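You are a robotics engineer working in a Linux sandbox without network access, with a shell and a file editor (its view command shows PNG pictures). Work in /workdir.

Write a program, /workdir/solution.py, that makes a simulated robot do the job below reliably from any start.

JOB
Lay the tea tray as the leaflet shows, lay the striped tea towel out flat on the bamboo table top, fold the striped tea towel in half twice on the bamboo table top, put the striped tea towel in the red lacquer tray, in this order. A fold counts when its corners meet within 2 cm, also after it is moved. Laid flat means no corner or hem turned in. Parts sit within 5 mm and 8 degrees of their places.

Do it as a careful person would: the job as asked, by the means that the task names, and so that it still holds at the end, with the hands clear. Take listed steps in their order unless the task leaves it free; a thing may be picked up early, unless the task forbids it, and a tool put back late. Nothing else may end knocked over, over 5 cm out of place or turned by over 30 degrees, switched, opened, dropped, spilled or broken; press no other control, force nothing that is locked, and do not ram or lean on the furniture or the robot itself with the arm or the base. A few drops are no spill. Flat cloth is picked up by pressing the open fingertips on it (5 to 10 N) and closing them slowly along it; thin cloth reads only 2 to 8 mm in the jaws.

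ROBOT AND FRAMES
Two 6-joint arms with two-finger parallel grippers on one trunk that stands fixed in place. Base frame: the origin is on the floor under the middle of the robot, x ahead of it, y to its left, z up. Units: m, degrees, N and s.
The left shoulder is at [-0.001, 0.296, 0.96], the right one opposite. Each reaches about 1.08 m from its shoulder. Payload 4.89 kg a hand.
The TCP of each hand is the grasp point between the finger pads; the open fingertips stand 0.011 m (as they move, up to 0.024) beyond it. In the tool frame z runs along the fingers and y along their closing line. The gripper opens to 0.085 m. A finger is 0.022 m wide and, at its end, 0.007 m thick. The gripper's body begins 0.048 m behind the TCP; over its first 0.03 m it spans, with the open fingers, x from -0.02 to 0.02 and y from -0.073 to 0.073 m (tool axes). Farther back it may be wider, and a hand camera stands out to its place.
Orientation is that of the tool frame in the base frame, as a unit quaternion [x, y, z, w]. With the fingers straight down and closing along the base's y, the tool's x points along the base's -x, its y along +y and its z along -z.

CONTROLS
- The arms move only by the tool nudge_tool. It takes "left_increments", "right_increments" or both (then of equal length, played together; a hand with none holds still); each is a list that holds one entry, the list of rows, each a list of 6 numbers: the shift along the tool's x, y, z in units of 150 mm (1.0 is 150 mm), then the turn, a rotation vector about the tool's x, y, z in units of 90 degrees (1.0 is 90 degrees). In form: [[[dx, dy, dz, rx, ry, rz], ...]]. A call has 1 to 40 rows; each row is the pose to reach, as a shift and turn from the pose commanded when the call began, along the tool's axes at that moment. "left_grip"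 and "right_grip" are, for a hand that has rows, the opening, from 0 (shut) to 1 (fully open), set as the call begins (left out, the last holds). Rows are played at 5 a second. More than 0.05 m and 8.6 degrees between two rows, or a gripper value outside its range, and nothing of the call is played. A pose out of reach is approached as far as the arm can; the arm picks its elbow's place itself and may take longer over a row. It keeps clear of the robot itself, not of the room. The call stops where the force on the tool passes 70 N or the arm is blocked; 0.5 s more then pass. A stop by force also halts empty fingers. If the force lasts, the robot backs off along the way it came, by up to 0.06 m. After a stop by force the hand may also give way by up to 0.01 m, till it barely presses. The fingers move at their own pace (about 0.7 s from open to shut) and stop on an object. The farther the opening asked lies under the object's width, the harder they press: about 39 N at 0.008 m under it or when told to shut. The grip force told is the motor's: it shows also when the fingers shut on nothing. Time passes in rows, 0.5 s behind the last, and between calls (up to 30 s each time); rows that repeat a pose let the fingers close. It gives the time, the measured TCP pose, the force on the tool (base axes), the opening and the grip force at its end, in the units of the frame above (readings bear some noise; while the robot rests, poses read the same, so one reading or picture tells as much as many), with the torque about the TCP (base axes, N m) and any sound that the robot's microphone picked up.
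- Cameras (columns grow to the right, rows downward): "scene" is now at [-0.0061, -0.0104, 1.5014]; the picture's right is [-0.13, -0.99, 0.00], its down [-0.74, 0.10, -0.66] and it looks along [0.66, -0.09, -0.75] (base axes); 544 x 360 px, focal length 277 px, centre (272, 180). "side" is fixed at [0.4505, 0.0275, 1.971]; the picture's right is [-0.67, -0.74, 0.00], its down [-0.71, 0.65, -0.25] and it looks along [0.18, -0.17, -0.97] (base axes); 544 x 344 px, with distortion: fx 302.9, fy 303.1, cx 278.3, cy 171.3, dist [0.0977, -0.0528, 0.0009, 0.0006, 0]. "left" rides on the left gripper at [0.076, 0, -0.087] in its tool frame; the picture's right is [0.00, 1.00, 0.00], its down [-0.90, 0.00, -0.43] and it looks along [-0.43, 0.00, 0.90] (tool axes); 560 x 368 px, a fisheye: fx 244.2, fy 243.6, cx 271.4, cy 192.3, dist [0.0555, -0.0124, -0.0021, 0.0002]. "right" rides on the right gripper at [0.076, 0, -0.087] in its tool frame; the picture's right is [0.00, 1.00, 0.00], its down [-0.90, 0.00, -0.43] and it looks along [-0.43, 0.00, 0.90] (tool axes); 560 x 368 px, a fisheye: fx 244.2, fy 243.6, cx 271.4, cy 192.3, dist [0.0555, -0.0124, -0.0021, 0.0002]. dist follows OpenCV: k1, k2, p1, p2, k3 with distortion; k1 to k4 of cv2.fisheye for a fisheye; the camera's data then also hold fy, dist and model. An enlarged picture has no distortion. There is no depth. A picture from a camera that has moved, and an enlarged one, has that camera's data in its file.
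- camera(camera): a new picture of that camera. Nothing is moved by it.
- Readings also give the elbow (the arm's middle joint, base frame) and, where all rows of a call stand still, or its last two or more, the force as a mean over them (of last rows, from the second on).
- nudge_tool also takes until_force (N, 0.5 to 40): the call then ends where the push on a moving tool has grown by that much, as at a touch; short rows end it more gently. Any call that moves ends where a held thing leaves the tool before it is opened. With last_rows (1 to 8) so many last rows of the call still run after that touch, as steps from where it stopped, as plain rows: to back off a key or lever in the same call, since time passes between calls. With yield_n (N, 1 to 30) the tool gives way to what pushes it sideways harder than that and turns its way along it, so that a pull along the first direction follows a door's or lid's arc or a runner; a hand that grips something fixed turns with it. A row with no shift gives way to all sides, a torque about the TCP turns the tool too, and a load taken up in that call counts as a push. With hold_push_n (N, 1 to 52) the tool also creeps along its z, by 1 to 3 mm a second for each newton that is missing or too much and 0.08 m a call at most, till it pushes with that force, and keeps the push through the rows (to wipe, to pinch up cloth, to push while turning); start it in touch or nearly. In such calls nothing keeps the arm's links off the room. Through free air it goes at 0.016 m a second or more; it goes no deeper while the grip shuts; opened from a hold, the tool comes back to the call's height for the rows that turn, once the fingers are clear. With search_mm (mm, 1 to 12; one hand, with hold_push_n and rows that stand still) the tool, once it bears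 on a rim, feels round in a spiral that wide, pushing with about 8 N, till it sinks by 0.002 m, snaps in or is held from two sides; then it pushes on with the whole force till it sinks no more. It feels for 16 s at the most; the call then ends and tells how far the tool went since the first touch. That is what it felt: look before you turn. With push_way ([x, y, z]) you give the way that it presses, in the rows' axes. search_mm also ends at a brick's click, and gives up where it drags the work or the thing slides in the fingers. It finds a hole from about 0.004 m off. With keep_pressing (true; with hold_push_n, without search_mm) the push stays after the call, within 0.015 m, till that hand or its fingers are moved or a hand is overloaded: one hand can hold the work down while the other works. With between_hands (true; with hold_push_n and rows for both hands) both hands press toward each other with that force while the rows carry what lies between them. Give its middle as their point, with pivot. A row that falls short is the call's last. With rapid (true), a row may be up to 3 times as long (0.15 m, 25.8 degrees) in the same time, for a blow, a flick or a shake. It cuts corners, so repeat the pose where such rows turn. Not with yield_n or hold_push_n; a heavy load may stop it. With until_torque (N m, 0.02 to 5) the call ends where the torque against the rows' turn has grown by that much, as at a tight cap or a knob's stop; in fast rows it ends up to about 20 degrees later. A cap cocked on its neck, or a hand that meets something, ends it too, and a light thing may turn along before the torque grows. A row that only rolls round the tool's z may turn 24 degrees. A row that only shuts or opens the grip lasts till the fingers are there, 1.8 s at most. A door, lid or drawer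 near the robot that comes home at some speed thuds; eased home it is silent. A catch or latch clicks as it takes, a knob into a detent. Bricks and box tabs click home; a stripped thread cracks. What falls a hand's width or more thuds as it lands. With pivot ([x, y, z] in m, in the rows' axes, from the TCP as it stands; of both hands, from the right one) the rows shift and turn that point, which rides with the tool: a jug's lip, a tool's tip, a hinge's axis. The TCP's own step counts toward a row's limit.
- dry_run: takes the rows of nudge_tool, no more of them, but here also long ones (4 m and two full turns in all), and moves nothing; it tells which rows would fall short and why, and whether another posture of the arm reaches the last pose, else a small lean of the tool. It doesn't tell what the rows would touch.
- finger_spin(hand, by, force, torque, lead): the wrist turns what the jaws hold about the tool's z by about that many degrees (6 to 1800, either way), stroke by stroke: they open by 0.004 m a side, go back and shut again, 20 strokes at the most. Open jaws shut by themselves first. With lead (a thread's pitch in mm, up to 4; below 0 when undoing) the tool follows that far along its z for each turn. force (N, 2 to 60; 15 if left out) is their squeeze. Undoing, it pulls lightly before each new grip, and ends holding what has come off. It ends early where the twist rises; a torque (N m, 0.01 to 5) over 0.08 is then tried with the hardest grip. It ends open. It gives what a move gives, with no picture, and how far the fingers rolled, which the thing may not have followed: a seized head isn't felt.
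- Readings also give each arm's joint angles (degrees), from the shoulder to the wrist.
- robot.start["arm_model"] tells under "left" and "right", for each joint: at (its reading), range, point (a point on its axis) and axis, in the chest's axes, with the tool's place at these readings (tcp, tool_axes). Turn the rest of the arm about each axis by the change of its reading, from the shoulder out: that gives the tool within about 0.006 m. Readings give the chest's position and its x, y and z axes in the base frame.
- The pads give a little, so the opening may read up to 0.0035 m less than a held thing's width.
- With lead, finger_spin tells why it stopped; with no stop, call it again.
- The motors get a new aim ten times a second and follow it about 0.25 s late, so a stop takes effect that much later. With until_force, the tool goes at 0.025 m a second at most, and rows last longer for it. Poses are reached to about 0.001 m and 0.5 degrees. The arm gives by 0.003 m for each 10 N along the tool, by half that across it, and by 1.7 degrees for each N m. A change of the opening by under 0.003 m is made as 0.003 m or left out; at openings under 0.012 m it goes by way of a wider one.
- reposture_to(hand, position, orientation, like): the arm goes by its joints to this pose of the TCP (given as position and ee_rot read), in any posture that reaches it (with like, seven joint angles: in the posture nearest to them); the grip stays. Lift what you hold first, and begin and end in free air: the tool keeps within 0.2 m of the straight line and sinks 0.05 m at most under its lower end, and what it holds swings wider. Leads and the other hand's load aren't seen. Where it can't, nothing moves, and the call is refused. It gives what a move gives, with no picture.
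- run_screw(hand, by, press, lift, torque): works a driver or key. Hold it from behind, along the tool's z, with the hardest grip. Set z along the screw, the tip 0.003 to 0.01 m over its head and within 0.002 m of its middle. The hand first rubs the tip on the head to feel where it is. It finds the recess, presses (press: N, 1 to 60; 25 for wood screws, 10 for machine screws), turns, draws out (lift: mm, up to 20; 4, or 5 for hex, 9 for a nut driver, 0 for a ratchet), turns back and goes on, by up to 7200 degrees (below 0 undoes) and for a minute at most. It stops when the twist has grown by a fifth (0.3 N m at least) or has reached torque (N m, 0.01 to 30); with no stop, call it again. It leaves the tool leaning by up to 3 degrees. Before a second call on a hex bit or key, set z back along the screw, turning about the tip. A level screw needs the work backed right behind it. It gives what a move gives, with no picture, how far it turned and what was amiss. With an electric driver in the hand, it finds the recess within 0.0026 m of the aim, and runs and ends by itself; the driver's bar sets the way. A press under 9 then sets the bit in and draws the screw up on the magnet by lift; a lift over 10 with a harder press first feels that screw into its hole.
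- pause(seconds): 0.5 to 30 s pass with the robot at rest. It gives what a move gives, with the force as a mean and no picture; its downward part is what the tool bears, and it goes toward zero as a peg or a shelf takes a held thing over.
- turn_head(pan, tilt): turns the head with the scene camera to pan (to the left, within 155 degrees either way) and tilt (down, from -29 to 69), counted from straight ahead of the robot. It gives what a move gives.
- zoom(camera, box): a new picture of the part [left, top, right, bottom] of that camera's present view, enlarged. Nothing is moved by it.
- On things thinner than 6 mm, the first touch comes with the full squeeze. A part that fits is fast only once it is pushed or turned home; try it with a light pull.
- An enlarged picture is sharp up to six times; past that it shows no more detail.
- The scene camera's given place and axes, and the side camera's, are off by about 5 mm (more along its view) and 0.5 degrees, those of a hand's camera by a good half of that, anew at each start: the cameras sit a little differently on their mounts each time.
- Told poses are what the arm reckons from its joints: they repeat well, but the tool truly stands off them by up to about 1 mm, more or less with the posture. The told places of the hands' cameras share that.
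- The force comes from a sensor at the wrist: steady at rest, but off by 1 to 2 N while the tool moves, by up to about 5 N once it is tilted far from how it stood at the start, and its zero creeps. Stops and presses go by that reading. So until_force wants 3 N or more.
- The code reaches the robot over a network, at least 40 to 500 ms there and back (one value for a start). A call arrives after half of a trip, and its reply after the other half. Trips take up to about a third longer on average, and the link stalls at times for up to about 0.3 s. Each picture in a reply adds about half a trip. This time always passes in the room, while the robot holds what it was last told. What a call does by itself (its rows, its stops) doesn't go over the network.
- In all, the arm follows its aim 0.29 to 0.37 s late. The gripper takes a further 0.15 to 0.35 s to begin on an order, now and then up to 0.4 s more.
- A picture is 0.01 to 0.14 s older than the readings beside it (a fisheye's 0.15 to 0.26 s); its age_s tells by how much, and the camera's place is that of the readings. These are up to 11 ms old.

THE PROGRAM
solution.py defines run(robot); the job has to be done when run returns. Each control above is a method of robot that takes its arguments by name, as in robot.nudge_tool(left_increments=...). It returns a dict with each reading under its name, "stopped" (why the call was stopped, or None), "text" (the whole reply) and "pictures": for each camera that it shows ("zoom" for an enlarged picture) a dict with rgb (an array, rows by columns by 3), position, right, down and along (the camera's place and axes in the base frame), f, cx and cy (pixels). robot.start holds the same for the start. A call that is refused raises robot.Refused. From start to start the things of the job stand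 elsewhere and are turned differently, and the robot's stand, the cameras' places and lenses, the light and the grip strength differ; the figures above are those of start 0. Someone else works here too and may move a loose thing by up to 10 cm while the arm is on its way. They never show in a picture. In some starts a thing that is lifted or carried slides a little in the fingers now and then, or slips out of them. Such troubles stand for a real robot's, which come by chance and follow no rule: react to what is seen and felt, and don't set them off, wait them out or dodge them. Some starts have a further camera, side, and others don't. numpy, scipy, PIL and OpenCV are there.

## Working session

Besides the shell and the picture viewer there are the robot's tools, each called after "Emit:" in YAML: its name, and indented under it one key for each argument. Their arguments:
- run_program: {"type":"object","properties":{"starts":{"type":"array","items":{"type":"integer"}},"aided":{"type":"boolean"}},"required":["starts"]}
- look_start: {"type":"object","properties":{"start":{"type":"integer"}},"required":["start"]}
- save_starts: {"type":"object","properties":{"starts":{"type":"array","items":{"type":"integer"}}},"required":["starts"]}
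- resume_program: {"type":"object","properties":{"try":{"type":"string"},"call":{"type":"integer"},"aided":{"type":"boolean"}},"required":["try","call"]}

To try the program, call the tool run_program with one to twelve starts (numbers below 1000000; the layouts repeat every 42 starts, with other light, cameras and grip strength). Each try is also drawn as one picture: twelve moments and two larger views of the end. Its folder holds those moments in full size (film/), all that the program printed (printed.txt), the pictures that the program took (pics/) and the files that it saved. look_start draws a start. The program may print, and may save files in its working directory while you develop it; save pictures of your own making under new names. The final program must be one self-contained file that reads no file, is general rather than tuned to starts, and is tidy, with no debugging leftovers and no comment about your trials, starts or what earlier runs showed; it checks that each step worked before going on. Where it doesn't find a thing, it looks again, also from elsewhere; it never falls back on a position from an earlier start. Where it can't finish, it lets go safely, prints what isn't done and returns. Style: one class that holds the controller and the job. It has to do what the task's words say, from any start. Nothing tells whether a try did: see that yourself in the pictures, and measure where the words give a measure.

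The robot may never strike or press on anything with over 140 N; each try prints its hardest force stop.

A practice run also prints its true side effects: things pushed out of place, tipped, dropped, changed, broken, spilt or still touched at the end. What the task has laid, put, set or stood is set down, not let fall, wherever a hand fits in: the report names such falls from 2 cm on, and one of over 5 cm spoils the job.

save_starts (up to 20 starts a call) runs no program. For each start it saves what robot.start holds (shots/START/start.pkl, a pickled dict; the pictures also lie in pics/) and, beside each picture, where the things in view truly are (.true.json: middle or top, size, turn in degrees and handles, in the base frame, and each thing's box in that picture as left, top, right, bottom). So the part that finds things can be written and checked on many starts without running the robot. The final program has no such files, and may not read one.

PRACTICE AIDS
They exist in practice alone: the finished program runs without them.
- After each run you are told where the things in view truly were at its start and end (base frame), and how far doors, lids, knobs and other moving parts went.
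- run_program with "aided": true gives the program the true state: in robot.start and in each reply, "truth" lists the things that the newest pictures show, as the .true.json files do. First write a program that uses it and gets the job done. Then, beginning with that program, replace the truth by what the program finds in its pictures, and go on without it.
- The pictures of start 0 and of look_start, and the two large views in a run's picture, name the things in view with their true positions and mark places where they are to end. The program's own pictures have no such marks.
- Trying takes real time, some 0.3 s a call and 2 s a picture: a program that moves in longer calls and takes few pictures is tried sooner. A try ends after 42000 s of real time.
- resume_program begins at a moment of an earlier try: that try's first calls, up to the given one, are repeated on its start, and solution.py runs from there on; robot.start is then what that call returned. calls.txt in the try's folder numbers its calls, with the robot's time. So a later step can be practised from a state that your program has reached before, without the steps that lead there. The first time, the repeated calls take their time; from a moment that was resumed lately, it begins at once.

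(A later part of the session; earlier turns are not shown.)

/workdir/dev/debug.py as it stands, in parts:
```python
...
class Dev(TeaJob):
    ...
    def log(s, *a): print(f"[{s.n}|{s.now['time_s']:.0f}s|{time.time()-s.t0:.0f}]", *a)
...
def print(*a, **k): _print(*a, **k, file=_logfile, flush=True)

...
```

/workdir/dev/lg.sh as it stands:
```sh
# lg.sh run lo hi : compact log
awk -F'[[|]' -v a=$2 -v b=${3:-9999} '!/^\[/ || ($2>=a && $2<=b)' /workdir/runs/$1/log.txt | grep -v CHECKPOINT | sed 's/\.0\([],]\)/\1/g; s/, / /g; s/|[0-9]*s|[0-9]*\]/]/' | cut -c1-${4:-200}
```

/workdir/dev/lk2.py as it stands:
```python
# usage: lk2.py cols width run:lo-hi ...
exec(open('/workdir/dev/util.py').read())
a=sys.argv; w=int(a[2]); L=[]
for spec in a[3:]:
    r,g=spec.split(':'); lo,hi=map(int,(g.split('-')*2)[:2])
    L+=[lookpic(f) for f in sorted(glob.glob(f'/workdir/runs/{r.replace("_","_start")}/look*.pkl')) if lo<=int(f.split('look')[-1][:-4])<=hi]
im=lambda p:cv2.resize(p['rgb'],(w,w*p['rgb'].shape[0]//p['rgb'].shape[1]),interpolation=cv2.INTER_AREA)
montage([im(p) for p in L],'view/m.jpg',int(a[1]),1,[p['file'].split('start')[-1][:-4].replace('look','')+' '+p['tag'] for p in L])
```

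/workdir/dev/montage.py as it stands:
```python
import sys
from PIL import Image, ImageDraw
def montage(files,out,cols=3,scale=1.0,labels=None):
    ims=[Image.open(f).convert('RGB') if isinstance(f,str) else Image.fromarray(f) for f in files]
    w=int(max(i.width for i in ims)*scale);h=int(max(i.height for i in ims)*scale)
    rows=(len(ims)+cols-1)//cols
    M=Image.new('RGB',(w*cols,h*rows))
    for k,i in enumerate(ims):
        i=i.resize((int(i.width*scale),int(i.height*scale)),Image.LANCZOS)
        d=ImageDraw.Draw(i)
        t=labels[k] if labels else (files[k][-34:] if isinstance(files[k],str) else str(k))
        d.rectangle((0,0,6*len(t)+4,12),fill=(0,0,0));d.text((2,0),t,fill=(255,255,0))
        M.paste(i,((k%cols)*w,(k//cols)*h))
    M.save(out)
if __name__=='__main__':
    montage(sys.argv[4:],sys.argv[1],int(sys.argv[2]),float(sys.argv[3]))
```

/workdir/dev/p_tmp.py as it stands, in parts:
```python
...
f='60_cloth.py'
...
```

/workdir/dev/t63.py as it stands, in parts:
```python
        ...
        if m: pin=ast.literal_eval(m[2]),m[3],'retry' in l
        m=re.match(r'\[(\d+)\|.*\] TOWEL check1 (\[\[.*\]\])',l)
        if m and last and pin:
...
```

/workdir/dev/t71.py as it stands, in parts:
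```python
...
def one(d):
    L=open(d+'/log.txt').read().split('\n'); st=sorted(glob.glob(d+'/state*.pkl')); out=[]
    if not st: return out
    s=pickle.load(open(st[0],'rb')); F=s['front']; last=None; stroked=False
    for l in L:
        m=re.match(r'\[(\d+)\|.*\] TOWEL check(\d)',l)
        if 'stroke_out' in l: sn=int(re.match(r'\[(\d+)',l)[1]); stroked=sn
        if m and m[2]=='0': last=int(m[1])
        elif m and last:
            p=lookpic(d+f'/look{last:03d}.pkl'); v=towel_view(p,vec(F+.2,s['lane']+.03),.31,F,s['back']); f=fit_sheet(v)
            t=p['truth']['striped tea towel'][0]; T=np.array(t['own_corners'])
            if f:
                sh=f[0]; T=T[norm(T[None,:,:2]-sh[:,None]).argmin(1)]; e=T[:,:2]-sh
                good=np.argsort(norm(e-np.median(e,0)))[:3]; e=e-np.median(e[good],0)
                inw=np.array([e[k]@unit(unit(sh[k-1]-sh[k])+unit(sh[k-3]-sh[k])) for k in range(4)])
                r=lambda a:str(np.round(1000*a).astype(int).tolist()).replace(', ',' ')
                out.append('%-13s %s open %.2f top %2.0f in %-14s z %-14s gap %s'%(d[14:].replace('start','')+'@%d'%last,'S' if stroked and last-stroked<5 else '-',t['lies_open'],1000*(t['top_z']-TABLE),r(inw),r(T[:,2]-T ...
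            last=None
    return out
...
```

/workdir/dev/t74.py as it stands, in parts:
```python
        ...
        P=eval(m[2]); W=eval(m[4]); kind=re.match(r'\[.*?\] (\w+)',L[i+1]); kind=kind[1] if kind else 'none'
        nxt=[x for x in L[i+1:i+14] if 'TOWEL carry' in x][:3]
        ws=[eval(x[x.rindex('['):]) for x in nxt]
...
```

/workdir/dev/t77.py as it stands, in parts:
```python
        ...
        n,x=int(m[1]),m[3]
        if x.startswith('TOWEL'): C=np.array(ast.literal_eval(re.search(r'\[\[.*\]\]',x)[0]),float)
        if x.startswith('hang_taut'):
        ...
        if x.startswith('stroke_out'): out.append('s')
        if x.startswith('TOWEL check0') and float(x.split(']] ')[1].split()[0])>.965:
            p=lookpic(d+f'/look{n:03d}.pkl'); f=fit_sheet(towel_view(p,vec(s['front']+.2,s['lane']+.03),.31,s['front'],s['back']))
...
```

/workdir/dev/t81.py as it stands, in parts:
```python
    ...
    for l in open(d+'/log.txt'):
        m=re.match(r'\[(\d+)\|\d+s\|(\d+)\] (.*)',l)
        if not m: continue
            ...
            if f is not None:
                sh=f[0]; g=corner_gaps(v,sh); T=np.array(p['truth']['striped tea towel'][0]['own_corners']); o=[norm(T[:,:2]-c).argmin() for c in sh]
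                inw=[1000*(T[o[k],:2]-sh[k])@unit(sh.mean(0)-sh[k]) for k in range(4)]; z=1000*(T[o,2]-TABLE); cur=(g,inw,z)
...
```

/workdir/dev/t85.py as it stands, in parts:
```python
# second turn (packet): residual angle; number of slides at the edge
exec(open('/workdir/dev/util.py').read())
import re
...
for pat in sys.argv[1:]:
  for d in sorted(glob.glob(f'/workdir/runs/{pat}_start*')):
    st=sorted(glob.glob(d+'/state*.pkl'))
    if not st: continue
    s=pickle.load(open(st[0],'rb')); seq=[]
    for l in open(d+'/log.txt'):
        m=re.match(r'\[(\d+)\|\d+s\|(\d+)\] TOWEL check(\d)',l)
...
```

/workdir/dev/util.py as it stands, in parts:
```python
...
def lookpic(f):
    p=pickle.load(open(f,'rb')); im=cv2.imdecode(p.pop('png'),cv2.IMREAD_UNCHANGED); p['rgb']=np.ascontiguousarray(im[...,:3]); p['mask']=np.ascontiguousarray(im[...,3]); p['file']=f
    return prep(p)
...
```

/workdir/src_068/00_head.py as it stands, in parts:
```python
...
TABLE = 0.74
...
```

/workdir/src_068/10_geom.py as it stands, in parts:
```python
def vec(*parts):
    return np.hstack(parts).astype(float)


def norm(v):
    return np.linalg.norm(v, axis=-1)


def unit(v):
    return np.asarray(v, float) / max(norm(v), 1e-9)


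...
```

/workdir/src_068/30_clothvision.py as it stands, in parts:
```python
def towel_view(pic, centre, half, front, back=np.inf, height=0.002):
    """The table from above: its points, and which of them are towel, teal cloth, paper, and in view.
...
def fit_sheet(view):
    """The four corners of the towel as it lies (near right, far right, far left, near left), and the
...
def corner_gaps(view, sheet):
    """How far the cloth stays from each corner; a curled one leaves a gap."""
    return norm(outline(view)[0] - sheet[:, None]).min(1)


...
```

```bash
cd /workdir; cat > dev/t86.py <<'E'
# flat state before each fold 1 (gaps, true inset, z) and the pair offsets after it
exec(open('/workdir/dev/util.py').read())
import re,ast
out=[]
r=lambda v:' '.join('%3d'%round(x) for x in v)
for pat in sys.argv[1:]:
  for d in sorted(glob.glob(f'/workdir/runs/{pat}_start*')):
    st=sorted(glob.glob(d+'/state*.pkl'))
    if not st: continue
    s=pickle.load(open(st[0],'rb')); last=None; strokes=0
    for l in open(d+'/log.txt'):
        m=re.match(r'\[(\d+)\|\d+s\|(\d+)\] (.*)',l)
        if not m: continue
        n,x=int(m[1]),m[3]
        if x.startswith('TOWEL check0'): last=n; hang=None
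        if x.startswith('TOWEL carry') and last and hang is None: hang=np.array(ast.literal_eval(re.search(r'\[\[.*\]\]',x)[0]))
        if x.startswith('TOWEL check1') and last and hang is not None:
            C=np.array(ast.literal_eval(re.search(r'\[\[.*\]\]',x)[0]))
            p=lookpic(d+f'/look{last:03d}.pkl'); v=towel_view(p,vec(s['front']+.2,s['lane']+.03),.31,s['front'],s['back']); f=fit_sheet(v)
            sh=f[0]; g=1000*corner_gaps(v,sh); T=np.array(p['truth']['striped tea towel'][0]['own_corners']); o=[norm(T[:,:2]-c).argmin() for c in sh]
            inw=[1000*(T[o[k],:2]-sh[k])@unit(sh.mean(0)-sh[k]) for k in range(4)]; z=1000*(T[o,2]-TABLE); C=C[o]; H=hang[o]
            print(d.split('/')[-1].replace('start',''),'%4d'%last,'own',o[0],o[1],'gap',r(g),'| in',r(inw),'| z',r(z),'| len',r(1000*norm(np.roll(sh,-1,0)-sh)),'| hangz',r(H[:,2]),'| R',r(C[0]-C[1]),'L',r(C[3]-C[2]),'***' if max(norm((C[0]-C[1])[:2]*1.),norm((C[3]-C[2])[:2]*1.))>12 else '')
            last=None
E
python3 dev/t86.py 065 066 067 068
```

```text
065_100  240 own 2 3 gap   5   3   1   3 | in   6   0  -3   6 | z   1   1   6   9 | len 357 294 355 300 | hangz  37  35  35  37 | R   3  -5   0 L   4  -7  12 
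065_103  161 own 2 3 gap   6   2   1   3 | in   5  -4  -2   4 | z   1   1   5   5 | len 355 288 356 298 | hangz  37  36  35  34 | R   2  -7   1 L   1  -9   8 
065_107  150 own 2 3 gap   4   0   1   2 | in   6  -1  -3   0 | z   4   1   3   5 | len 358 288 355 297 | hangz  34  32  34  34 | R   2  -9   3 L   1 -10   7 
065_107  575 own 2 3 gap   2   1   3   6 | in   4   0  -1   9 | z   3   1   1  16 | len 354 289 357 297 | hangz  34  37  34  38 | R   0  -2   2 L   7  -6  17 
065_111  176 own 2 3 gap   5   2   1   4 | in   5  -4  -1   8 | z   2   1  13   8 | len 358 290 353 298 | hangz  33  32  36  35 | R   2  -8   2 L   4 -10  10 
065_112  176 own 2 3 gap   4   2   1   5 | in   3  -3   3   7 | z   4   1  16   9 | len 355 290 353 298 | hangz  37  37  39  36 | R   1  -3   4 L   4  -8  11 
065_86  349 own 3 2 gap   2   6   1   3 | in   7   7   3  -2 | z  15   1   9   1 | len 355 292 355 294 | hangz  39  37  37  34 | R   8   9  11 L   0   7   0 ***
065_86  593 own 1 0 gap   4   1   1   3 | in   5   4   4  -1 | z   9   7  12   1 | len 359 297 355 297 | hangz  37  41  38  36 | R   4   5  10 L   1   0   2 
065_86  775 own 3 2 gap   5   1   1   5 | in   8   4   4   0 | z  15   7   7   1 | len 354 291 356 296 | hangz  37  48  37  33 | R -16  28   8 L   1  17   0 ***
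065_87  221 own 2 3 gap   3   1   1   3 | in   1  -2  -1   2 | z   3   1   6   5 | len 356 291 356 296 | hangz  34  35  35  34 | R   1  -9   2 L   0 -10   7 
065_88  189 own 1 0 gap   3   1   1   6 | in   0  -3   1   5 | z   1   1   5   2 | len 347 289 360 296 | hangz  34  36  32  34 | R   1   8   0 L   3   4   2 
065_91  231 own 1 0 gap   4   1   3   4 | in   5  -4   6   6 | z   1   1  13   5 | len 356 289 357 299 | hangz  33  34  41  35 | R   0   5   2 L   1   4   7 
065_93  236 own 3 2 gap   1   0   2   5 | in   2  -1   0   3 | z   7   8   2   5 | len 351 287 357 297 | hangz  34  38  33  35 | R   0   4  11 L   3   5   4 
065_95  233 own 3 2 gap   1   5   1   4 | in   3   2   0   2 | z  11   1   7   1 | len 353 294 351 296 | hangz  34  35  38  39 | R   0   4  11 L   4   2   1 
065_96  150 own 3 2 gap   2   1   3   3 | in   4  -1  -1   3 | z   6   8   1   1 | len 353 292 356 296 | hangz  36  35  36  38 | R   1   7   2 L   4   7  -2 
066_253  248 own 3 2 gap   4   2   4   3 | in   6   5   3   2 | z   9   8   1   1 | len 357 297 356 296 | hangz  39  40  36  33 | R   3   6  10 L   2   2   0 
066_258  179 own 2 3 gap   5   2   1   3 | in   5  -2  -1   8 | z   1   1  12   9 | len 357 291 354 299 | hangz  38  34  35  37 | R   4  -5   0 L   3  -8  11 
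066_260  210 own 2 3 gap   2   2   2   4 | in   5   0  -2   7 | z   1   1   3   9 | len 357 296 357 297 | hangz  38  36  45  38 | R   3  -7   0 L   0 -15   9 ***
066_266  339 own 2 3 gap   4   4   1   6 | in   3   2   0  12 | z   1   1   4  14 | len 359 295 357 296 | hangz  35  35  34  39 | R   2  -4   0 L   9 -10  16 ***
066_267  335 own 2 3 gap   4   8   3   7 | in   4  17  -2  13 | z   1   1   8  14 | len 353 286 355 299 | hangz  34  41  37  42 | R  -8 -18   5 L  10 -11  17 ***
066_269  300 own 3 2 gap   1   1   4   5 | in   2   3   5   6 | z   5  16   8   1 | len 346 287 356 296 | hangz  36  42  36  37 | R   2   6  11 L   2   9  -2 
066_270  210 own 2 3 gap   3   1   3   7 | in   3  -3   2  15 | z   1   1   4  16 | len 356 296 357 298 | hangz  33  34  35  40 | R   1  -1   1 L   7 -10  16 ***
066_272  150 own 2 3 gap   5   3   3   2 | in   5   0  -3   1 | z   1   1   1   1 | len 358 289 351 296 | hangz  38  35  37  34 | R   3  -6   0 L   0  -3   2 
066_273  165 own 1 0 gap   4   2   1   3 | in   3  -4  -2   6 | z   2   1   4   6 | len 357 291 352 297 | hangz  36  33  35  37 | R   3   0   3 L   3  -2   4 
066_274  150 own 2 3 gap   3   1   1   2 | in   1  -2   1   2 | z   3   1   9   5 | len 356 290 354 297 | hangz  34  35  37  35 | R   1  -8   2 L   1  -4   9 
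067_294  163 own 2 3 gap   1   3   2   2 | in   1   0  -1   0 | z   1   1   3   1 | len 353 294 355 293 | hangz  36  35  38  37 | R   3  -5   1 L  -1  -6   4 
067_295  153 own 3 2 gap   1   1   2   2 | in   2  -3  -2   2 | z   6   5   2   3 | len 352 291 355 292 | hangz  38  38  38  40 | R   1   8  10 L   3   6   1 
067_295  299 own 3 2 gap   3   0   2   4 | in   1  -2  -1   4 | z   1   5   2   1 | len 353 288 358 295 | hangz  40  41  36  37 | R   1   5   1 L   1   7   0 
067_296  187 own 2 3 gap   5   1   0   4 | in   5  -3  -3   6 | z   1   1   6   8 | len 355 291 355 297 | hangz  39  37  37  41 | R   2  -4   1 L   4 -10  11 
067_299  269 own 1 0 gap   3   1   2   4 | in   0   2   1   2 | z   1   1   5   1 | len 349 288 354 297 | hangz  38  42  38  38 | R  -2   4   0 L   3   5   0 
067_300  227 own 0 1 gap   4   1   4   1 | in   7  -3  -2   3 | z   1   3   1   1 | len 356 290 354 298 | hangz  39  38  34  32 | R   3  -6   1 L  -1  -3   1 
067_300  327 own 0 1 gap   4   2   1   3 | in   9   0  -7   5 | z   1  11   4   1 | len 357 287 355 299 | hangz  39  40  35  35 | R   3  -5   0 L   3  -5   2 
067_304  154 own 2 3 gap   3   3   1   3 | in   3  -2  -3   3 | z   1   1   6   1 | len 357 290 357 299 | hangz  37  38  37  37 | R   0  -3   1 L   1  -3   2 
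067_318  312 own 1 0 gap   3   3   3   6 | in   3  -4  -5  10 | z   1   1   3  14 | len 349 288 354 297 | hangz  38  40  37  44 | R  -1   5   0 L  13   5  16 ***
067_319  181 own 3 2 gap   3   3   2   4 | in   0   3   1   2 | z   3  15   1   1 | len 351 289 355 299 | hangz  37  49  37  38 | R  -1   7   7 L   3   6   0 
067_320  179 own 2 3 gap   5   3   1   3 | in   5  -1  -5   2 | z   1   1   4   1 | len 358 291 353 300 | hangz  37  35  37  37 | R   2  -2   0 L   1  -3   2 
067_323  156 own 3 2 gap   2   1   2   4 | in   0  -2  -2   4 | z   5   9   1   1 | len 351 290 357 298 | hangz  37  41  36  38 | R  -1   6   9 L   3   5   0 
067_323  414 own 0 1 gap   5   1   3   4 | in   5  -2   5   4 | z   2   5   8   9 | len 352 291 355 298 | hangz  38  42  42  38 | R   1   0   2 L  -2   1   2 
067_324  173 own 2 3 gap   4   2   2   2 | in   4   2  -1  -2 | z   1   1   1   1 | len 357 292 355 297 | hangz  40  39  38  37 | R   2  -5   0 L  -2  -5   1 
067_325  164 own 2 3 gap   5   2   1   3 | in   3  -2   0   9 | z   1   1   5  15 | len 356 292 355 296 | hangz  39  36  38  42 | R   2  -5   0 L   5 -11  16 ***
068_337  366 own 3 2 gap   4   1   2   2 | in   8   3  -1   1 | z  11   7   1   3 | len 357 296 356 295 | hangz  39  38  38  38 | R   4   9  14 L   2   3   3 
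068_339  178 own 2 3 gap   2   3   1   4 | in   0   2   1   5 | z   5   1   7  10 | len 356 292 355 296 | hangz  35  34  56  41 | R   2 -14   4 L -12 -19  10 ***
068_339  268 own 0 1 gap   3   1   1   4 | in   1   3   1   2 | z   4   9   1   1 | len 358 292 357 298 | hangz  39  38  55  38 | R   2  -9   3 L -17 -12   0 ***
068_341  171 own 3 2 gap   0   3   4   3 | in  -2   1   4   1 | z   2   2   1   1 | len 353 291 357 294 | hangz  37  39  45  38 | R  -1   4   4 L  -9  13  -5 ***
068_342  328 own 2 3 gap   6   3   1   3 | in   8   1  -4   6 | z   1   1   8  10 | len 357 287 352 300 | hangz  38  40  41  38 | R   2  -5  -1 L   1  -7  13 
068_343  180 own 1 0 gap   4   4   1   3 | in   2   3  -1   1 | z   1   1   2   1 | len 357 297 355 297 | hangz  37  39  37  37 | R  -1   1   1 L   3   1   2 
068_344  255 own 2 3 gap   5   4   1   4 | in   3   2   2   9 | z   1   1   6  10 | len 357 295 357 298 | hangz  41  42  41  39 | R   2  -3   1 L   4  -7  15 
068_345  200 own 2 3 gap   4   1   0   3 | in   7   0  -6   1 | z   1   1   1   1 | len 357 291 356 298 | hangz  37  36  37  37 | R   1  -5   1 L   0  -6   2 
068_348  149 own 2 3 gap   5   0   1   3 | in   3  -3  -1   2 | z   2   1   6   1 | len 355 291 358 296 | hangz  38  36  38  39 | R   2  -5   3 L   1  -6   4 
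068_351  165 own 2 3 gap   5   2   1   2 | in   7  -2  -4   1 | z   1   1   4   1 | len 357 290 357 299 | hangz  39  37  38  37 | R   2  -4   1 L   0  -6   2 
068_358  227 own 2 3 gap   3   2   0   4 | in   1  -1   1   6 | z   3   1   6   9 | len 357 293 357 298 | hangz  36  37  39  39 | R   1  -2   2 L   4  -6  11 
068_361  172 own 2 3 gap   5   2   2   2 | in   4  -2   0   4 | z   1   1   6   1 | len 357 288 355 298 | hangz  38  39  39  36 | R   0  -7   1 L   0  -4   5 
```

```bash
cd /workdir; for a in "068_start339 165 196" "068_start339 255 286" "065_start86 770 795" "067_start319 178 200"; do echo == $a; sh dev/lg.sh $a 170 | grep "TOWEL\|SHEET\|stroke"; done; python3 dev/lk2.py 4 400 068_339:178-194 068_339:268-284
```

```text
== 068_start339 165 196
[167] TOWEL check0 [[378 617 7] [37 596 8] [29 313 5] [383 324 1]] 0.99 0.748 [0 0.0851]
[167] SHEET True ([357 291 356 296] 0.002 [3 2 1 11]) area 0.998
[175] stroke_out [[[0.41510000824928284 -0.3264999985694885] [0.7717000246047974 -0.3140999972820282] [0.7670000195503235 -0.022700000554323196] [0.41110000014305115 -0.0
[178] TOWEL check0 [[378 617 7] [28 604 10] [29 313 5] [383 324 1]] 0.99 0.75 [0 0.0848]
[178] SHEET True ([356 292 355 296] 0.0016 [2 3 1 4]) area 0.997
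[185] TOWEL carry [[-59 624 56] [-71 605 41] [-67 313 35] [-64 331 34]] 0.08 0.953 [0.0028 0.0028]
[187] TOWEL carry [[54 624 1] [43 605 12] [38 313 5] [35 327 1]] 0.51 0.76 [0.0028 0.0028]
[189] TOWEL laid [[54 624 1] [43 605 12] [38 313 5] [35 327 1]] 0.51 0.76 [0.0028 0.0028]
[194] TOWEL check1 [[54 624 1] [42 605 11] [38 313 5] [36 327 1]] 0.52 0.756 [0.0216 0.0851]
[194] SHEET False ([177 296 177 314] 0.0017 [4 3 0 17]) area 1.026
    sheet = lies_as(view TOWEL 0.012 0.035)
== 068_start339 255 286
[255] TOWEL carry [[375 314 343] [373 316 46] [368 603 47] [380 608 341]] 0.07 1.112 [0.0025 0.0025]
[257] TOWEL carry [[-15 315 5] [302 315 9] [301 606 1] [-9 608 3]] 0.9 0.773 [0.0025 0.0025]
[268] TOWEL check0 [[26 313 4] [380 315 9] [379 606 1] [24 608 1]] 1.0 0.749 [0 0.0851]
[268] SHEET True ([358 292 357 298] 0.0017 [2 1 1 3]) area 1.004
[275] TOWEL carry [[-63 315 39] [-54 326 38] [-66 620 55] [-60 609 38]] 0.08 0.954 [0.0025 0.0025]
[277] TOWEL carry [[40 315 4] [38 325 1] [55 622 1] [38 610 1]] 0.5 0.763 [0.0025 0.002]
[279] TOWEL laid [[40 315 4] [38 325 1] [55 622 1] [38 610 1]] 0.5 0.763 [0.0025 0.002]
[284] TOWEL check1 [[40 316 4] [38 325 1] [55 622 1] [38 610 1]] 0.51 0.755 [0.0216 0.0851]
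[284] SHEET False ([178 297 177 308] 0.0014 [4 3 1 13]) area 1.027
    sheet = lies_as(view TOWEL 0.012 0.035)
== 065_start86 770 795
[772] stroke_out [[[0.4514999985694885 -0.27399998903274536] [0.8055999875068665 -0.2962000072002411] [0.816100001335144 -0.004900000058114529] [0.461899995803833 0.02140
[775] TOWEL check0 [[24 612 1] [376 585 7] [366 298 7] [18 326 15]] 0.99 0.755 [0 0.085]
[775] SHEET True ([354 291 356 296] 0.0019 [5 0 1 4]) area 0.993
[781] TOWEL carry [[-57 614 33] [-50 596 37] [-63 305 48] [-82 333 37]] 0.07 0.951 [0.0029 0.0025]
[783] TOWEL carry [[37 617 1] [36 600 1] [49 303 7] [33 332 16]] 0.51 0.762 [0.0029 0.0025]
[785] TOWEL laid [[37 617 1] [36 600 1] [49 303 7] [33 332 16]] 0.51 0.762 [0.0029 0.0025]
[790] TOWEL check1 [[37 617 1] [36 600 1] [49 304 7] [33 332 15]] 0.52 0.758 [0.0216 0.0853]
[790] SHEET False ([177 297 178 316] 0.0019 [20 3 2 4]) area 1.034
[794] TOWEL check0 [[37 617 1] [36 600 1] [49 304 7] [33 332 15]] 0.52 0.758 [0.0216 0.0853]
[794] SHEET False ([177 298 179 317] 0.0018 [20 2 3 4]) area 0.518
    sheet = lies_as(view TOWEL 0.012 0.035)
== 067_start319 178 200
[181] TOWEL check0 [[24 593 1] [377 592 1] [374 301 15] [27 298 3]] 0.98 0.755 [0 0.0848]
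[181] SHEET True ([351 289 355 299] 0.0019 [3 3 2 4]) area 0.990
[188] TOWEL carry [[-59 601 38] [-60 587 37] [-36 304 49] [-64 305 37]] 0.08 0.956 [0.0025 0.0025]
[190] TOWEL carry [[40 600 3] [37 594 3] [38 298 1] [37 304 8]] 0.51 0.762 [0.0025 0.0025]
[192] TOWEL laid [[40 600 3] [37 594 3] [38 298 1] [37 304 8]] 0.51 0.762 [0.0025 0.0025]
[197] TOWEL check1 [[40 600 3] [37 594 3] [38 298 1] [37 305 8]] 0.51 0.751 [0.0224 0.0851]
[197] SHEET True ([176 296 178 303] 0.0018 [2 1 2 4]) area 1.015
```

View /workdir/view/m.jpg

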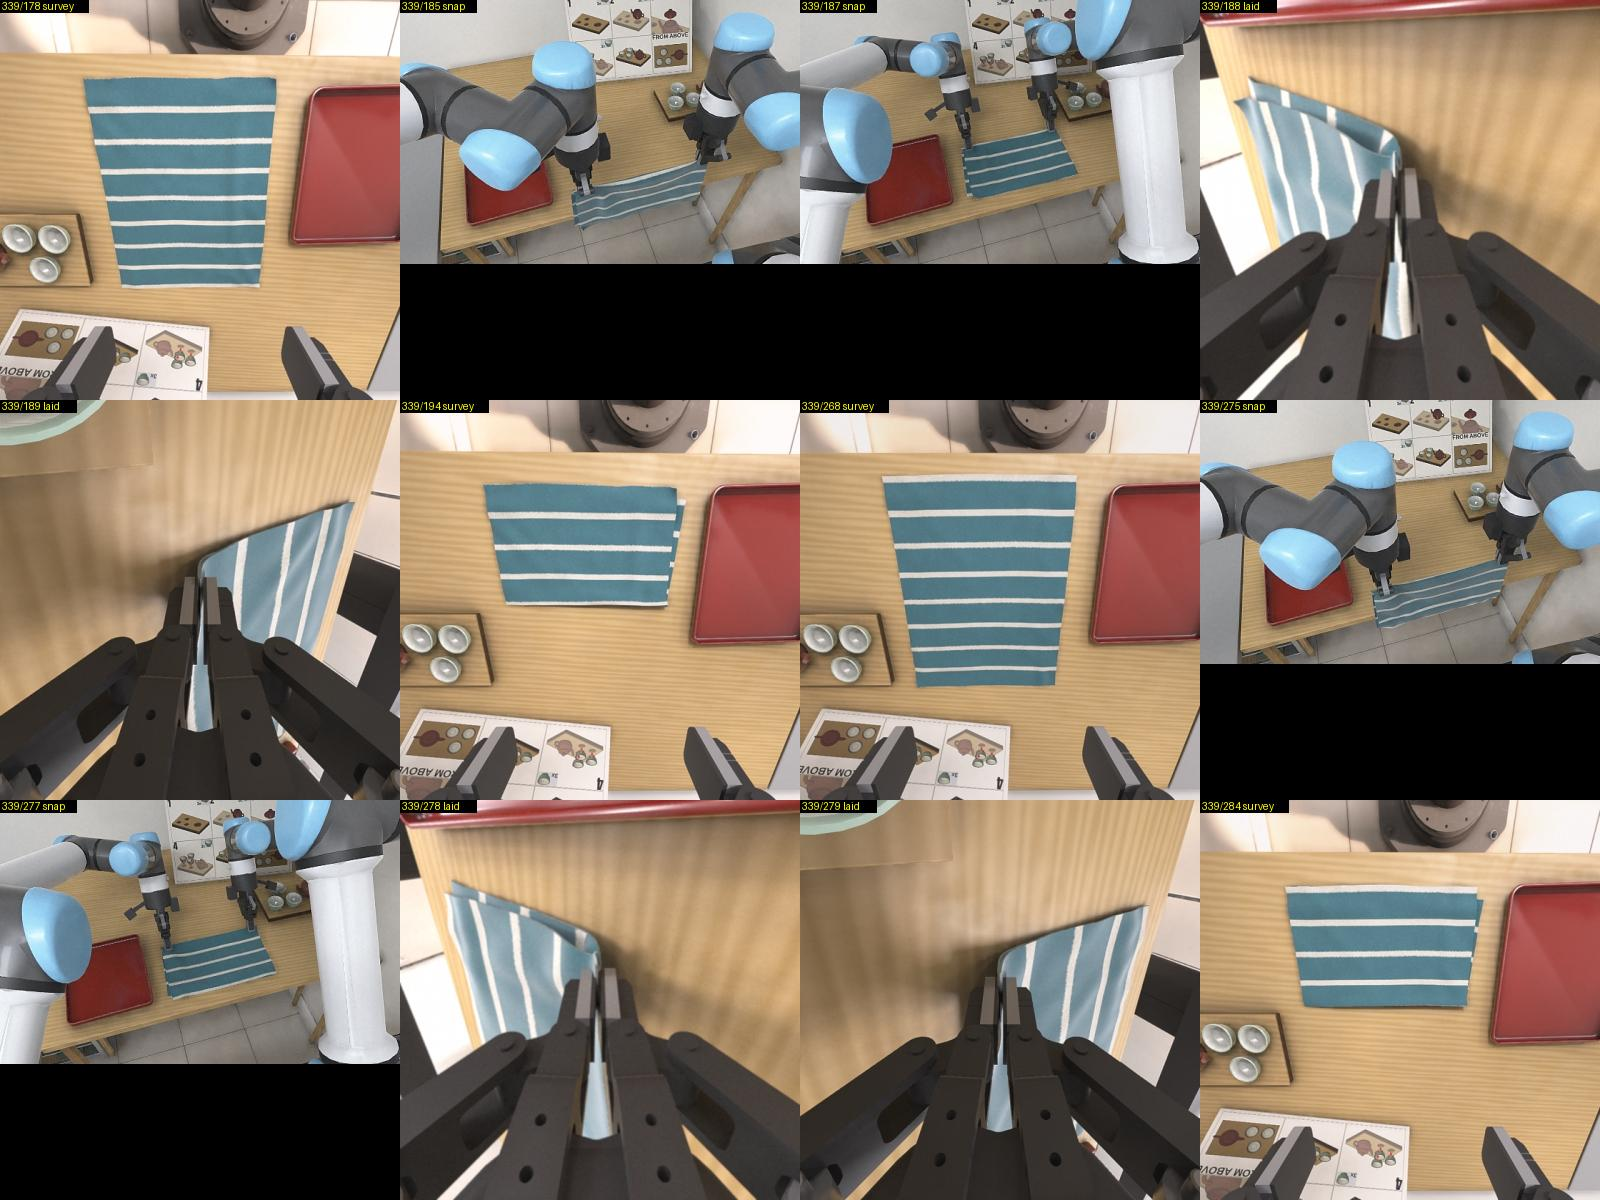

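```bash
cd /workdir; cat dev/t80.py; python3 dev/t80.py 067 068; python3 dev/t75.py 067 068
```

```text
# fold-2: shear, grip mode, tension, end offsets
exec(open('/workdir/dev/util.py').read())
import re,ast
def tip(n,h): return np.array(n[h+'_position'])+fingertip(n[h+'_gripper_width'])*Rotation.from_quat(n[h+'_ee_rot']).as_matrix()[:,2]
rows=[]
r=lambda v:str(np.round(v).astype(int).tolist()).replace(', ',' ')
for pat in sys.argv[1:]:
  for d in sorted(glob.glob(f'/workdir/runs/{pat}_start*')):
    fs=sorted(glob.glob(d+'/look*.pkl')); P=[pickle.load(open(f,'rb')) for f in fs]
    st=sorted(glob.glob(d+'/state*.pkl'))
    if not st: continue
    s=pickle.load(open(st[0],'rb')); O=vec(s['front'],s['wall'],TABLE)
    flats=[]; last=None
    for l in open(d+'/log.txt'):
        m=re.match(r'\[(\d+)\|\d+s\|(\d+)\] (.*)',l)
        if not m: continue
        if m[3].startswith('TOWEL check'): last=m[3][11]
        if m[3].startswith('SHEET True') and last=='0': flats.append(int(m[1]))
    for i in range(len(P)-3):
        if [p['tag'] for p in P[i:i+4]]==['faces','faces','snap','survey']:
            n=int(fs[i][-7:-4]); nf=max(f for f in flats if f<n)
            p=lookpic(d+f'/look{nf:03d}.pkl'); sh=fit_sheet(towel_view(p,vec(s['front']+.2,s['lane']+.03),.31,s['front'],s['back']))[0]
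            shear=1000*(norm(sh[0]-sh[2])-norm(sh[1]-sh[3]))
            F=np.array(p['truth']['striped tea towel'][0]['own_corners'])[:,:2]; o=[norm(F-sh[k]).argmin() for k in (2,3,0,1)]
            a,b=P[i+1]['now'],P[i+2]['now']; C=[1000*(np.array(p['truth']['striped tea towel'][0]['own_corners'])-O)[o] for p in (P[i-1],P[i+1],P[i+2],P[i+3])]
            T={k+h[0]:1000*(tip(q,h)-O) for k,q in (('a',a),('b',b)) for h in HANDS}
            e=C[3][2:,:2].mean(0)-C[3][:2,:2].mean(0); t0=(C[0][2:]-T['al']).mean(0); t1=(C[1][2:]-T['al']).mean(0)
            ten=(a['right_force'][1]-a['left_force'][1])/2
            print(d.split('/')[-1].replace('start',''),n,'own',o[0],'shear %+.0f'%shear,'t0',r(t0),'t1',r(t1),'span %.0f'%(T['al'][1]-T['ar'][1]),'ten %.1f'%ten,'w',a['left_gripper_width'],a['right_gripper_width'],'end',r(e),'FL-NL',r((C[3][0]-C[3][1])[:2]),'NR-FR',r((C[3][2]-C[3][3])[:2]))
            rows.append([shear,*t0,*t1,ten,*e])
np.save('/tmp/f2.npy',rows)
067_294 208 own 0 shear +4 t0 [-8 25 -5] t1 [-4 17 21] span 127 ten 3.5 w 0.0023 0.0023 end [6 -3] FL-NL [6 0] NR-FR [1 2]
067_295 198 own 1 shear -7 t0 [-8 26 -4] t1 [-9 10 12] span 124 ten 4.2 w 0.0024 0.0032 end [9 -12] FL-NL [-7 2] NR-FR [-13 3]
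067_295 344 own 1 shear -5 t0 [-7 24 -12] t1 [-8 13 15] span 126 ten 2.2 w 0.0032 0.0029 end [8 -12] FL-NL [-6 0] NR-FR [-3 2]
067_296 232 own 0 shear +9 t0 [-6 23 -7] t1 [-3 15 18] span 128 ten 4.2 w 0.0032 0.0025 end [4 -4] FL-NL [8 3] NR-FR [3 1]
067_299 334 own 3 shear -5 t0 [-10 18 -7] t1 [-6 15 17] span 129 ten 3.6 w 0.0031 0.0025 end [3 -6] FL-NL [-6 1] NR-FR [-4 7]
067_304 199 own 0 shear +5 t0 [-8 24 -10] t1 [-4 17 20] span 127 ten 4.8 w 0.0024 0.0024 end [0 -2] FL-NL [3 1] NR-FR [2 4]
067_318 357 own 3 shear -9 t0 [-6 25 -10] t1 [-1 18 21] span 127 ten 3.5 w 0.0026 0.0026 end [-8 2] FL-NL [-6 5] NR-FR [-5 2]
067_319 226 own 1 shear -4 t0 [-4 26 -18] t1 [-10 11 14] span 126 ten 2.1 w 0.0031 0.0067 end [8 -10] FL-NL [-6 2] NR-FR [0 7]
067_320 224 own 0 shear +1 t0 [-7 23 -8] t1 [-4 14 17] span 128 ten 3.6 w 0.0029 0.0026 end [-2 -6] FL-NL [2 1] NR-FR [3 0]
067_323 459 own 2 shear +5 t0 [-5 24 -10] t1 [0 19 23] span 127 ten 5.0 w 0.0028 0.0028 end [4 1] FL-NL [-1 -2] NR-FR [-1 6]
067_324 228 own 0 shear +6 t0 [-8 25 -11] t1 [-5 18 22] span 127 ten 4.8 w 0.0023 0.0023 end [4 -2] FL-NL [4 -2] NR-FR [3 3]
067_325 209 own 0 shear +8 t0 [-3 21 -8] t1 [-2 14 15] span 128 ten 6.8 w 0.0044 0.0024 end [9 -8] FL-NL [7 1] NR-FR [1 2]
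068_337 413 own 1 shear -7 t0 [-9 23 -8] t1 [-5 18 22] span 126 ten 3.3 w 0.0029 0.0029 end [-7 3] FL-NL [-4 1] NR-FR [-4 3]
068_341 216 own 1 shear -11 t0 [-10 24 -13] t1 [-10 17 21] span 126 ten 2.4 w 0.003 0.003 end [6 10] FL-NL [-16 -11] NR-FR [-2 4]
068_342 373 own 0 shear +8 t0 [-3 22 -11] t1 [1 18 20] span 132 ten -0.1 w 0.0023 0.0023 end [-6 5] FL-NL [4 -1] NR-FR [4 3]
068_343 227 own 3 shear -1 t0 [-9 25 -15] t1 [-7 17 21] span 127 ten 3.8 w 0.0025 0.0025 end [2 2] FL-NL [-1 1] NR-FR [-1 8]
068_344 322 own 0 shear +1 t0 [-6 22 -19] t1 [-5 17 20] span 130 ten -0.1 w 0.0024 0.0024 end [-5 2] FL-NL [5 2] NR-FR [-17 7]
068_345 257 own 0 shear +6 t0 [-7 26 -6] t1 [0 19 23] span 130 ten 0.1 w 0.0028 0.0024 end [-12 4] FL-NL [5 0] NR-FR [3 3]
068_348 226 own 0 shear +9 t0 [-10 24 -11] t1 [-6 16 20] span 129 ten 4.3 w 0.0027 0.0027 end [-3 2] FL-NL [5 0] NR-FR [3 3]
068_351 232 own 0 shear +8 t0 [-7 24 -11] t1 [-3 17 21] span 127 ten 1.1 w 0.0023 0.0023 end [-4 0] FL-NL [4 0] NR-FR [3 2]
068_358 294 own 0 shear +4 t0 [-9 25 -16] t1 [-7 19 23] span 129 ten 0.5 w 0.0032 0.0025 end [-5 12] FL-NL [3 1] NR-FR [1 2]
068_361 219 own 0 shear +9 t0 [-7 22 -9] t1 [-4 16 19] span 129 ten 4.0 w 0.0023 0.0029 end [-3 2] FL-NL [4 -1] NR-FR [4 3]
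067_294 own 0 z [3 1 1 1] gap 2 2 1 3 | h [-1 -6 4] [3 -5 1] | q10 [[0 2 0] [-6 2 4] [4 0 2] [3 -2 4]] | E12 [[-2 -2 0] [-6 2 1] [6 0 2] [0 0 4]] 
067_295 own 1 z [2 1 1 5] gap 1 4 4 1 | h [1 7 0] [1 5 1] | q19 [[-7 6 0] [-1 6 1] [2 -5 5] [5 -7 6]] | E14 [[-8 2 0] [1 3 1] [3 -4 5] [3 -2 7]] 
067_296 own 0 z [6 8 1 1] gap 0 4 5 1 | h [4 -10 11] [2 -4 1] | q12 [[2 4 0] [-6 0 9] [4 -2 5] [1 -2 8]] | E11 [[0 0 0] [-5 3 6] [5 -2 6] [1 0 7]] 
067_299 own 3 z [5 1 1 1] gap 2 4 3 1 | h [3 5 0] [-2 4 0] | q13 [[-4 4 0] [2 2 3] [0 0 5] [4 -6 3]] | E9 [[-5 2 0] [2 1 1] [2 0 2] [2 -2 4]] 
067_304 own 0 z [6 1 1 1] gap 1 3 3 3 | h [1 -3 2] [0 -3 1] | q8 [[2 2 0] [-1 1 2] [1 1 3] [-1 -3 5]] | E7 [[0 -2 0] [0 0 1] [2 2 3] [-3 0 5]] 
067_318 own 3 z [3 14 1 1] gap 3 6 3 3 | h [13 5 16] [-1 5 0] | q15 [[1 2 0] [7 -3 10] [-6 2 13] [-1 0 11]] | E16 [[-2 -2 0] [8 -2 10] [-2 1 13] [-3 3 15]] 
067_319 own 1 z [1 1 3 15] gap 2 4 3 3 | h [3 6 0] [-1 7 7] | q23 [[-7 6 0] [-1 4 0] [4 -2 1] [4 -9 13]] | E20 [[-9 3 0] [3 2 2] [5 -2 3] [2 -4 15]] 
067_320 own 0 z [4 1 1 1] gap 1 3 5 3 | h [1 -3 2] [2 -2 0] | q9 [[2 3 0] [0 2 2] [0 -3 3] [-3 -3 5]] | E8 [[1 1 0] [1 3 4] [1 -3 5] [-4 0 6]] 
067_323 own 2 z [8 9 2 5] gap 3 4 5 1 | h [-2 1 2] [1 0 2] | q7 [[-2 -2 0] [-2 0 1] [2 4 3] [2 -2 5]] | E10 [[-2 -4 0] [-1 0 1] [2 4 3] [0 1 8]] 
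067_324 own 0 z [1 1 1 1] gap 2 2 4 2 | h [-2 -5 1] [2 -5 0] | q7 [[0 0 0] [-4 2 1] [3 0 2] [0 -3 4]] | E9 [[1 0 0] [-4 -1 0] [4 2 2] [-2 0 4]] 
067_325 own 0 z [5 15 1 1] gap 1 3 5 2 | h [5 -11 16] [2 -5 0] | q16 [[-1 4 0] [-8 3 10] [5 -3 3] [4 -5 7]] | E16 [[0 2 0] [-7 5 6] [6 -4 4] [1 -2 9]] 
068_337 own 1 z [1 3 11 7] gap 2 2 4 1 | h [2 3 3] [4 9 14] | q14 [[2 -1 0] [6 -2 1] [-6 3 1] [-2 0 13]] | E18 [[0 -4 0] [8 -4 1] [-4 4 1] [-4 4 14]] 
068_341 own 1 z [1 1 2 2] gap 4 3 0 3 | h [-9 13 -5] [-1 4 4] | q21 [[-11 -10 2] [5 1 0] [2 7 3] [4 3 10]] | E23 [[-12 -10 2] [5 -1 0] [4 6 7] [3 4 11]] 
068_342 own 0 z [8 10 1 1] gap 1 3 6 3 | h [1 -7 13] [2 -5 -1] | q14 [[5 -3 0] [1 -2 7] [-1 4 8] [-5 1 9]] | E16 [[6 -4 0] [2 -2 4] [0 4 6] [-7 3 6]] 
068_343 own 3 z [2 1 1 1] gap 1 3 4 4 | h [3 1 2] [-1 1 1] | q8 [[-2 -1 0] [0 -2 1] [0 5 4] [2 -3 4]] | E11 [[-2 -5 0] [2 -3 2] [0 5 4] [0 3 6]] 
068_345 own 0 z [1 1 1 1] gap 0 3 4 1 | h [0 -6 2] [1 -5 1] | q17 [[8 -2 0] [4 -2 2] [-4 3 2] [-8 0 5]] | E20 [[7 -6 0] [4 -2 1] [-2 4 2] [-8 6 4]] 
068_348 own 0 z [6 1 2 1] gap 1 3 5 0 | h [1 -6 4] [2 -5 3] | q11 [[4 -1 0] [-1 -1 2] [0 3 4] [-3 0 8]] | E13 [[4 -3 0] [-1 -2 1] [1 3 3] [-5 3 8]] 
068_351 own 0 z [4 1 1 1] gap 1 2 5 2 | h [0 -6 2] [2 -4 1] | q9 [[4 0 0] [0 0 2] [0 1 3] [-3 -1 5]] | E12 [[2 -3 0] [0 -1 3] [2 1 5] [-5 4 7]] 
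068_361 own 0 z [6 1 1 1] gap 2 2 5 2 | h [0 -4 5] [0 -7 1] | q10 [[4 -2 0] [0 0 3] [0 2 5] [-4 0 7]] | E13 [[2 -5 0] [-1 0 4] [3 2 6] [-4 3 8]] 
```

```bash
cd /workdir; diff src_067/60_cloth.py src/60_cloth.py; diff src_067/00_head.py src/00_head.py; cat dev/t85.py | head -40; python3 dev/t85.py 068
```

```text
357c357,358
<         """Presses the open left fingertips on the towel at a spot, and leads them through places and turns."""
---
>         """Presses open fingertips on the towel at a spot, and leads them through places and turns.
>         They hold it best when they stand upright."""
359c360
<         for tilt in (0, 10, 20):
---
>         for hand, tilt in (("left", 0), ("right", 0), ("left", 10), ("left", 20)):
362c363
<             if all(self.possible("left", above(p, 0.03)) for p in path):
---
>             if all(self.possible(hand, above(p, 0.03)) for p in path):
364,369c365,370
<         self.rest("right")
<         self.hover({"left": path[0]}, OPEN)
<         self.press({"left": path[0]}, 9)
<         sunk = self.at("left")[2] - path[0][2]
<         self.go("left", *(above(p, sunk) for p in path[1:]), speed=0.05, turn=25, hold=1, hold_push_n=9)
<         self.ease_off(["left"])
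---
>         self.rest(OTHER[hand])
>         self.hover({hand: path[0]}, OPEN)
>         self.press({hand: path[0]}, 9)
>         sunk = self.at(hand)[2] - path[0][2]
>         self.go(hand, *(above(p, sunk) for p in path[1:]), speed=0.05, turn=25, hold=1, hold_push_n=9)
>         self.ease_off([hand])
374c375
<         turn = SLIP * (90 + 90 * sense - heading(sheet[2:].sum(0) - sheet[:2].sum(0)))
---
>         turn = 90 + 92 * sense - heading(sheet[2:].sum(0) - sheet[:2].sum(0))
379,380c380,381
<         for tolerance in (0.005, 0.007, 0.009, 0.009):
<             end, turn = sheet[[0, 3]].mean(0), 90 - heading(sheet[3] - sheet[0])
---
>         for tolerance in (0.005, 0.007, 0.01, 0.013):
>             end, turn = sheet[[0, 3]].mean(0), 90 - heading(sheet[2] - sheet[1])
411c412,413
<         """Takes jutting corners by their faces, and tells whether it got them all."""
---
>         """Takes jutting corners by their faces, and tells whether it got them all.
>         One hand shuts before the other, which might else draw the cloth out of it."""
414,415c416,417
<         for stage, (_, _, share) in enumerate(SCOOPING[1:], 1):
<             step = {h: [way[stage]] for h, way in poses.items()}
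---
>         for hands, stage in [(poses, k) for k in range(1, 6)] + [([h], k) for h in poses for k in (6, 7)]:
>             step, share = {h: [poses[h][stage]] for h in hands}, SCOOPING[stage][2]
435c437
<             end[:2] += corners[hand][0] - start[0] + 0.0055 + 0.45 * skew, -0.001
---
>             end[:2] += corners[hand][0] - start[0] + 0.0035 + 0.45 * skew, 0.0005
65,66d64
< # Fingertips that turn the towel on the table have to turn this much farther than it.
< SLIP = 1.1
# second turn (packet): residual angle; number of slides at the edge
exec(open('/workdir/dev/util.py').read())
import re
r=lambda v:str(np.round(v).astype(int).tolist()).replace(', ',' ')
for pat in sys.argv[1:]:
  for d in sorted(glob.glob(f'/workdir/runs/{pat}_start*')):
    st=sorted(glob.glob(d+'/state*.pkl'))
    if not st: continue
    s=pickle.load(open(st[0],'rb')); seq=[]
    for l in open(d+'/log.txt'):
        m=re.match(r'\[(\d+)\|\d+s\|(\d+)\] TOWEL check(\d)',l)
        if m: seq.append((int(m[1]),m[3]))
    for a,b,c,e in zip(seq,seq[1:],seq[2:],seq[3:]):
        if a[1]+b[1]+c[1]+e[1]=='1222':
            f=[fit_sheet(towel_view(lookpic(d+f'/look{n:03d}.pkl'),vec(s['front']+.2,s['lane']+.03),.31,s['front'],s['back'])) for n in (a[0],b[0],c[0],e[0])]
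            if any(x is None for x in f): continue
            print(d.split('/')[-1].replace('start',''),c[0],'F %.3f'%s['front'],'wall %.2f'%s['wall'],'axis',[round(float(heading(sh[1]+sh[2]-sh[0]-sh[3])),1) for sh,_ in f],'near end',[round(float(heading(sh[3]-sh[0])-90),1) for sh,_ in f])
068_337 433 F 0.435 wall -0.59 axis [0.0, 6.3, 0.1, -0.1] near end [0.7, 7.2, 0.9, -1.5]
068_341 236 F 0.535 wall -0.69 axis [1.1, -0.7, 0.5, -0.0] near end [0.1, 1.3, -0.3, -1.8]
068_342 393 F 0.531 wall -0.69 axis [-1.4, -3.2, 1.1, 0.7] near end [0.6, -5.1, 3.4, 0.6]
068_343 247 F 0.435 wall -0.59 axis [0.9, -1.1, 1.9, 3.0] near end [0.7, 0.0, 1.4, 0.3]
068_345 277 F 0.435 wall -0.59 axis [-1.9, 3.1, 2.3, -0.9] near end [2.4, 2.6, 4.2, -0.0]
068_348 246 F 0.435 wall -0.59 axis [1.7, 4.8, 0.9, -0.0] near end [1.2, 3.8, 1.5, -0.2]
068_351 252 F 0.433 wall -0.59 axis [0.2, -1.2, 0.5, -1.1] near end [1.5, -1.8, 0.7, -0.9]
068_361 239 F 0.433 wall -0.59 axis [-0.5, 5.6, 0.4, -1.5] near end [1.8, 4.7, 1.7, -1.5]
```

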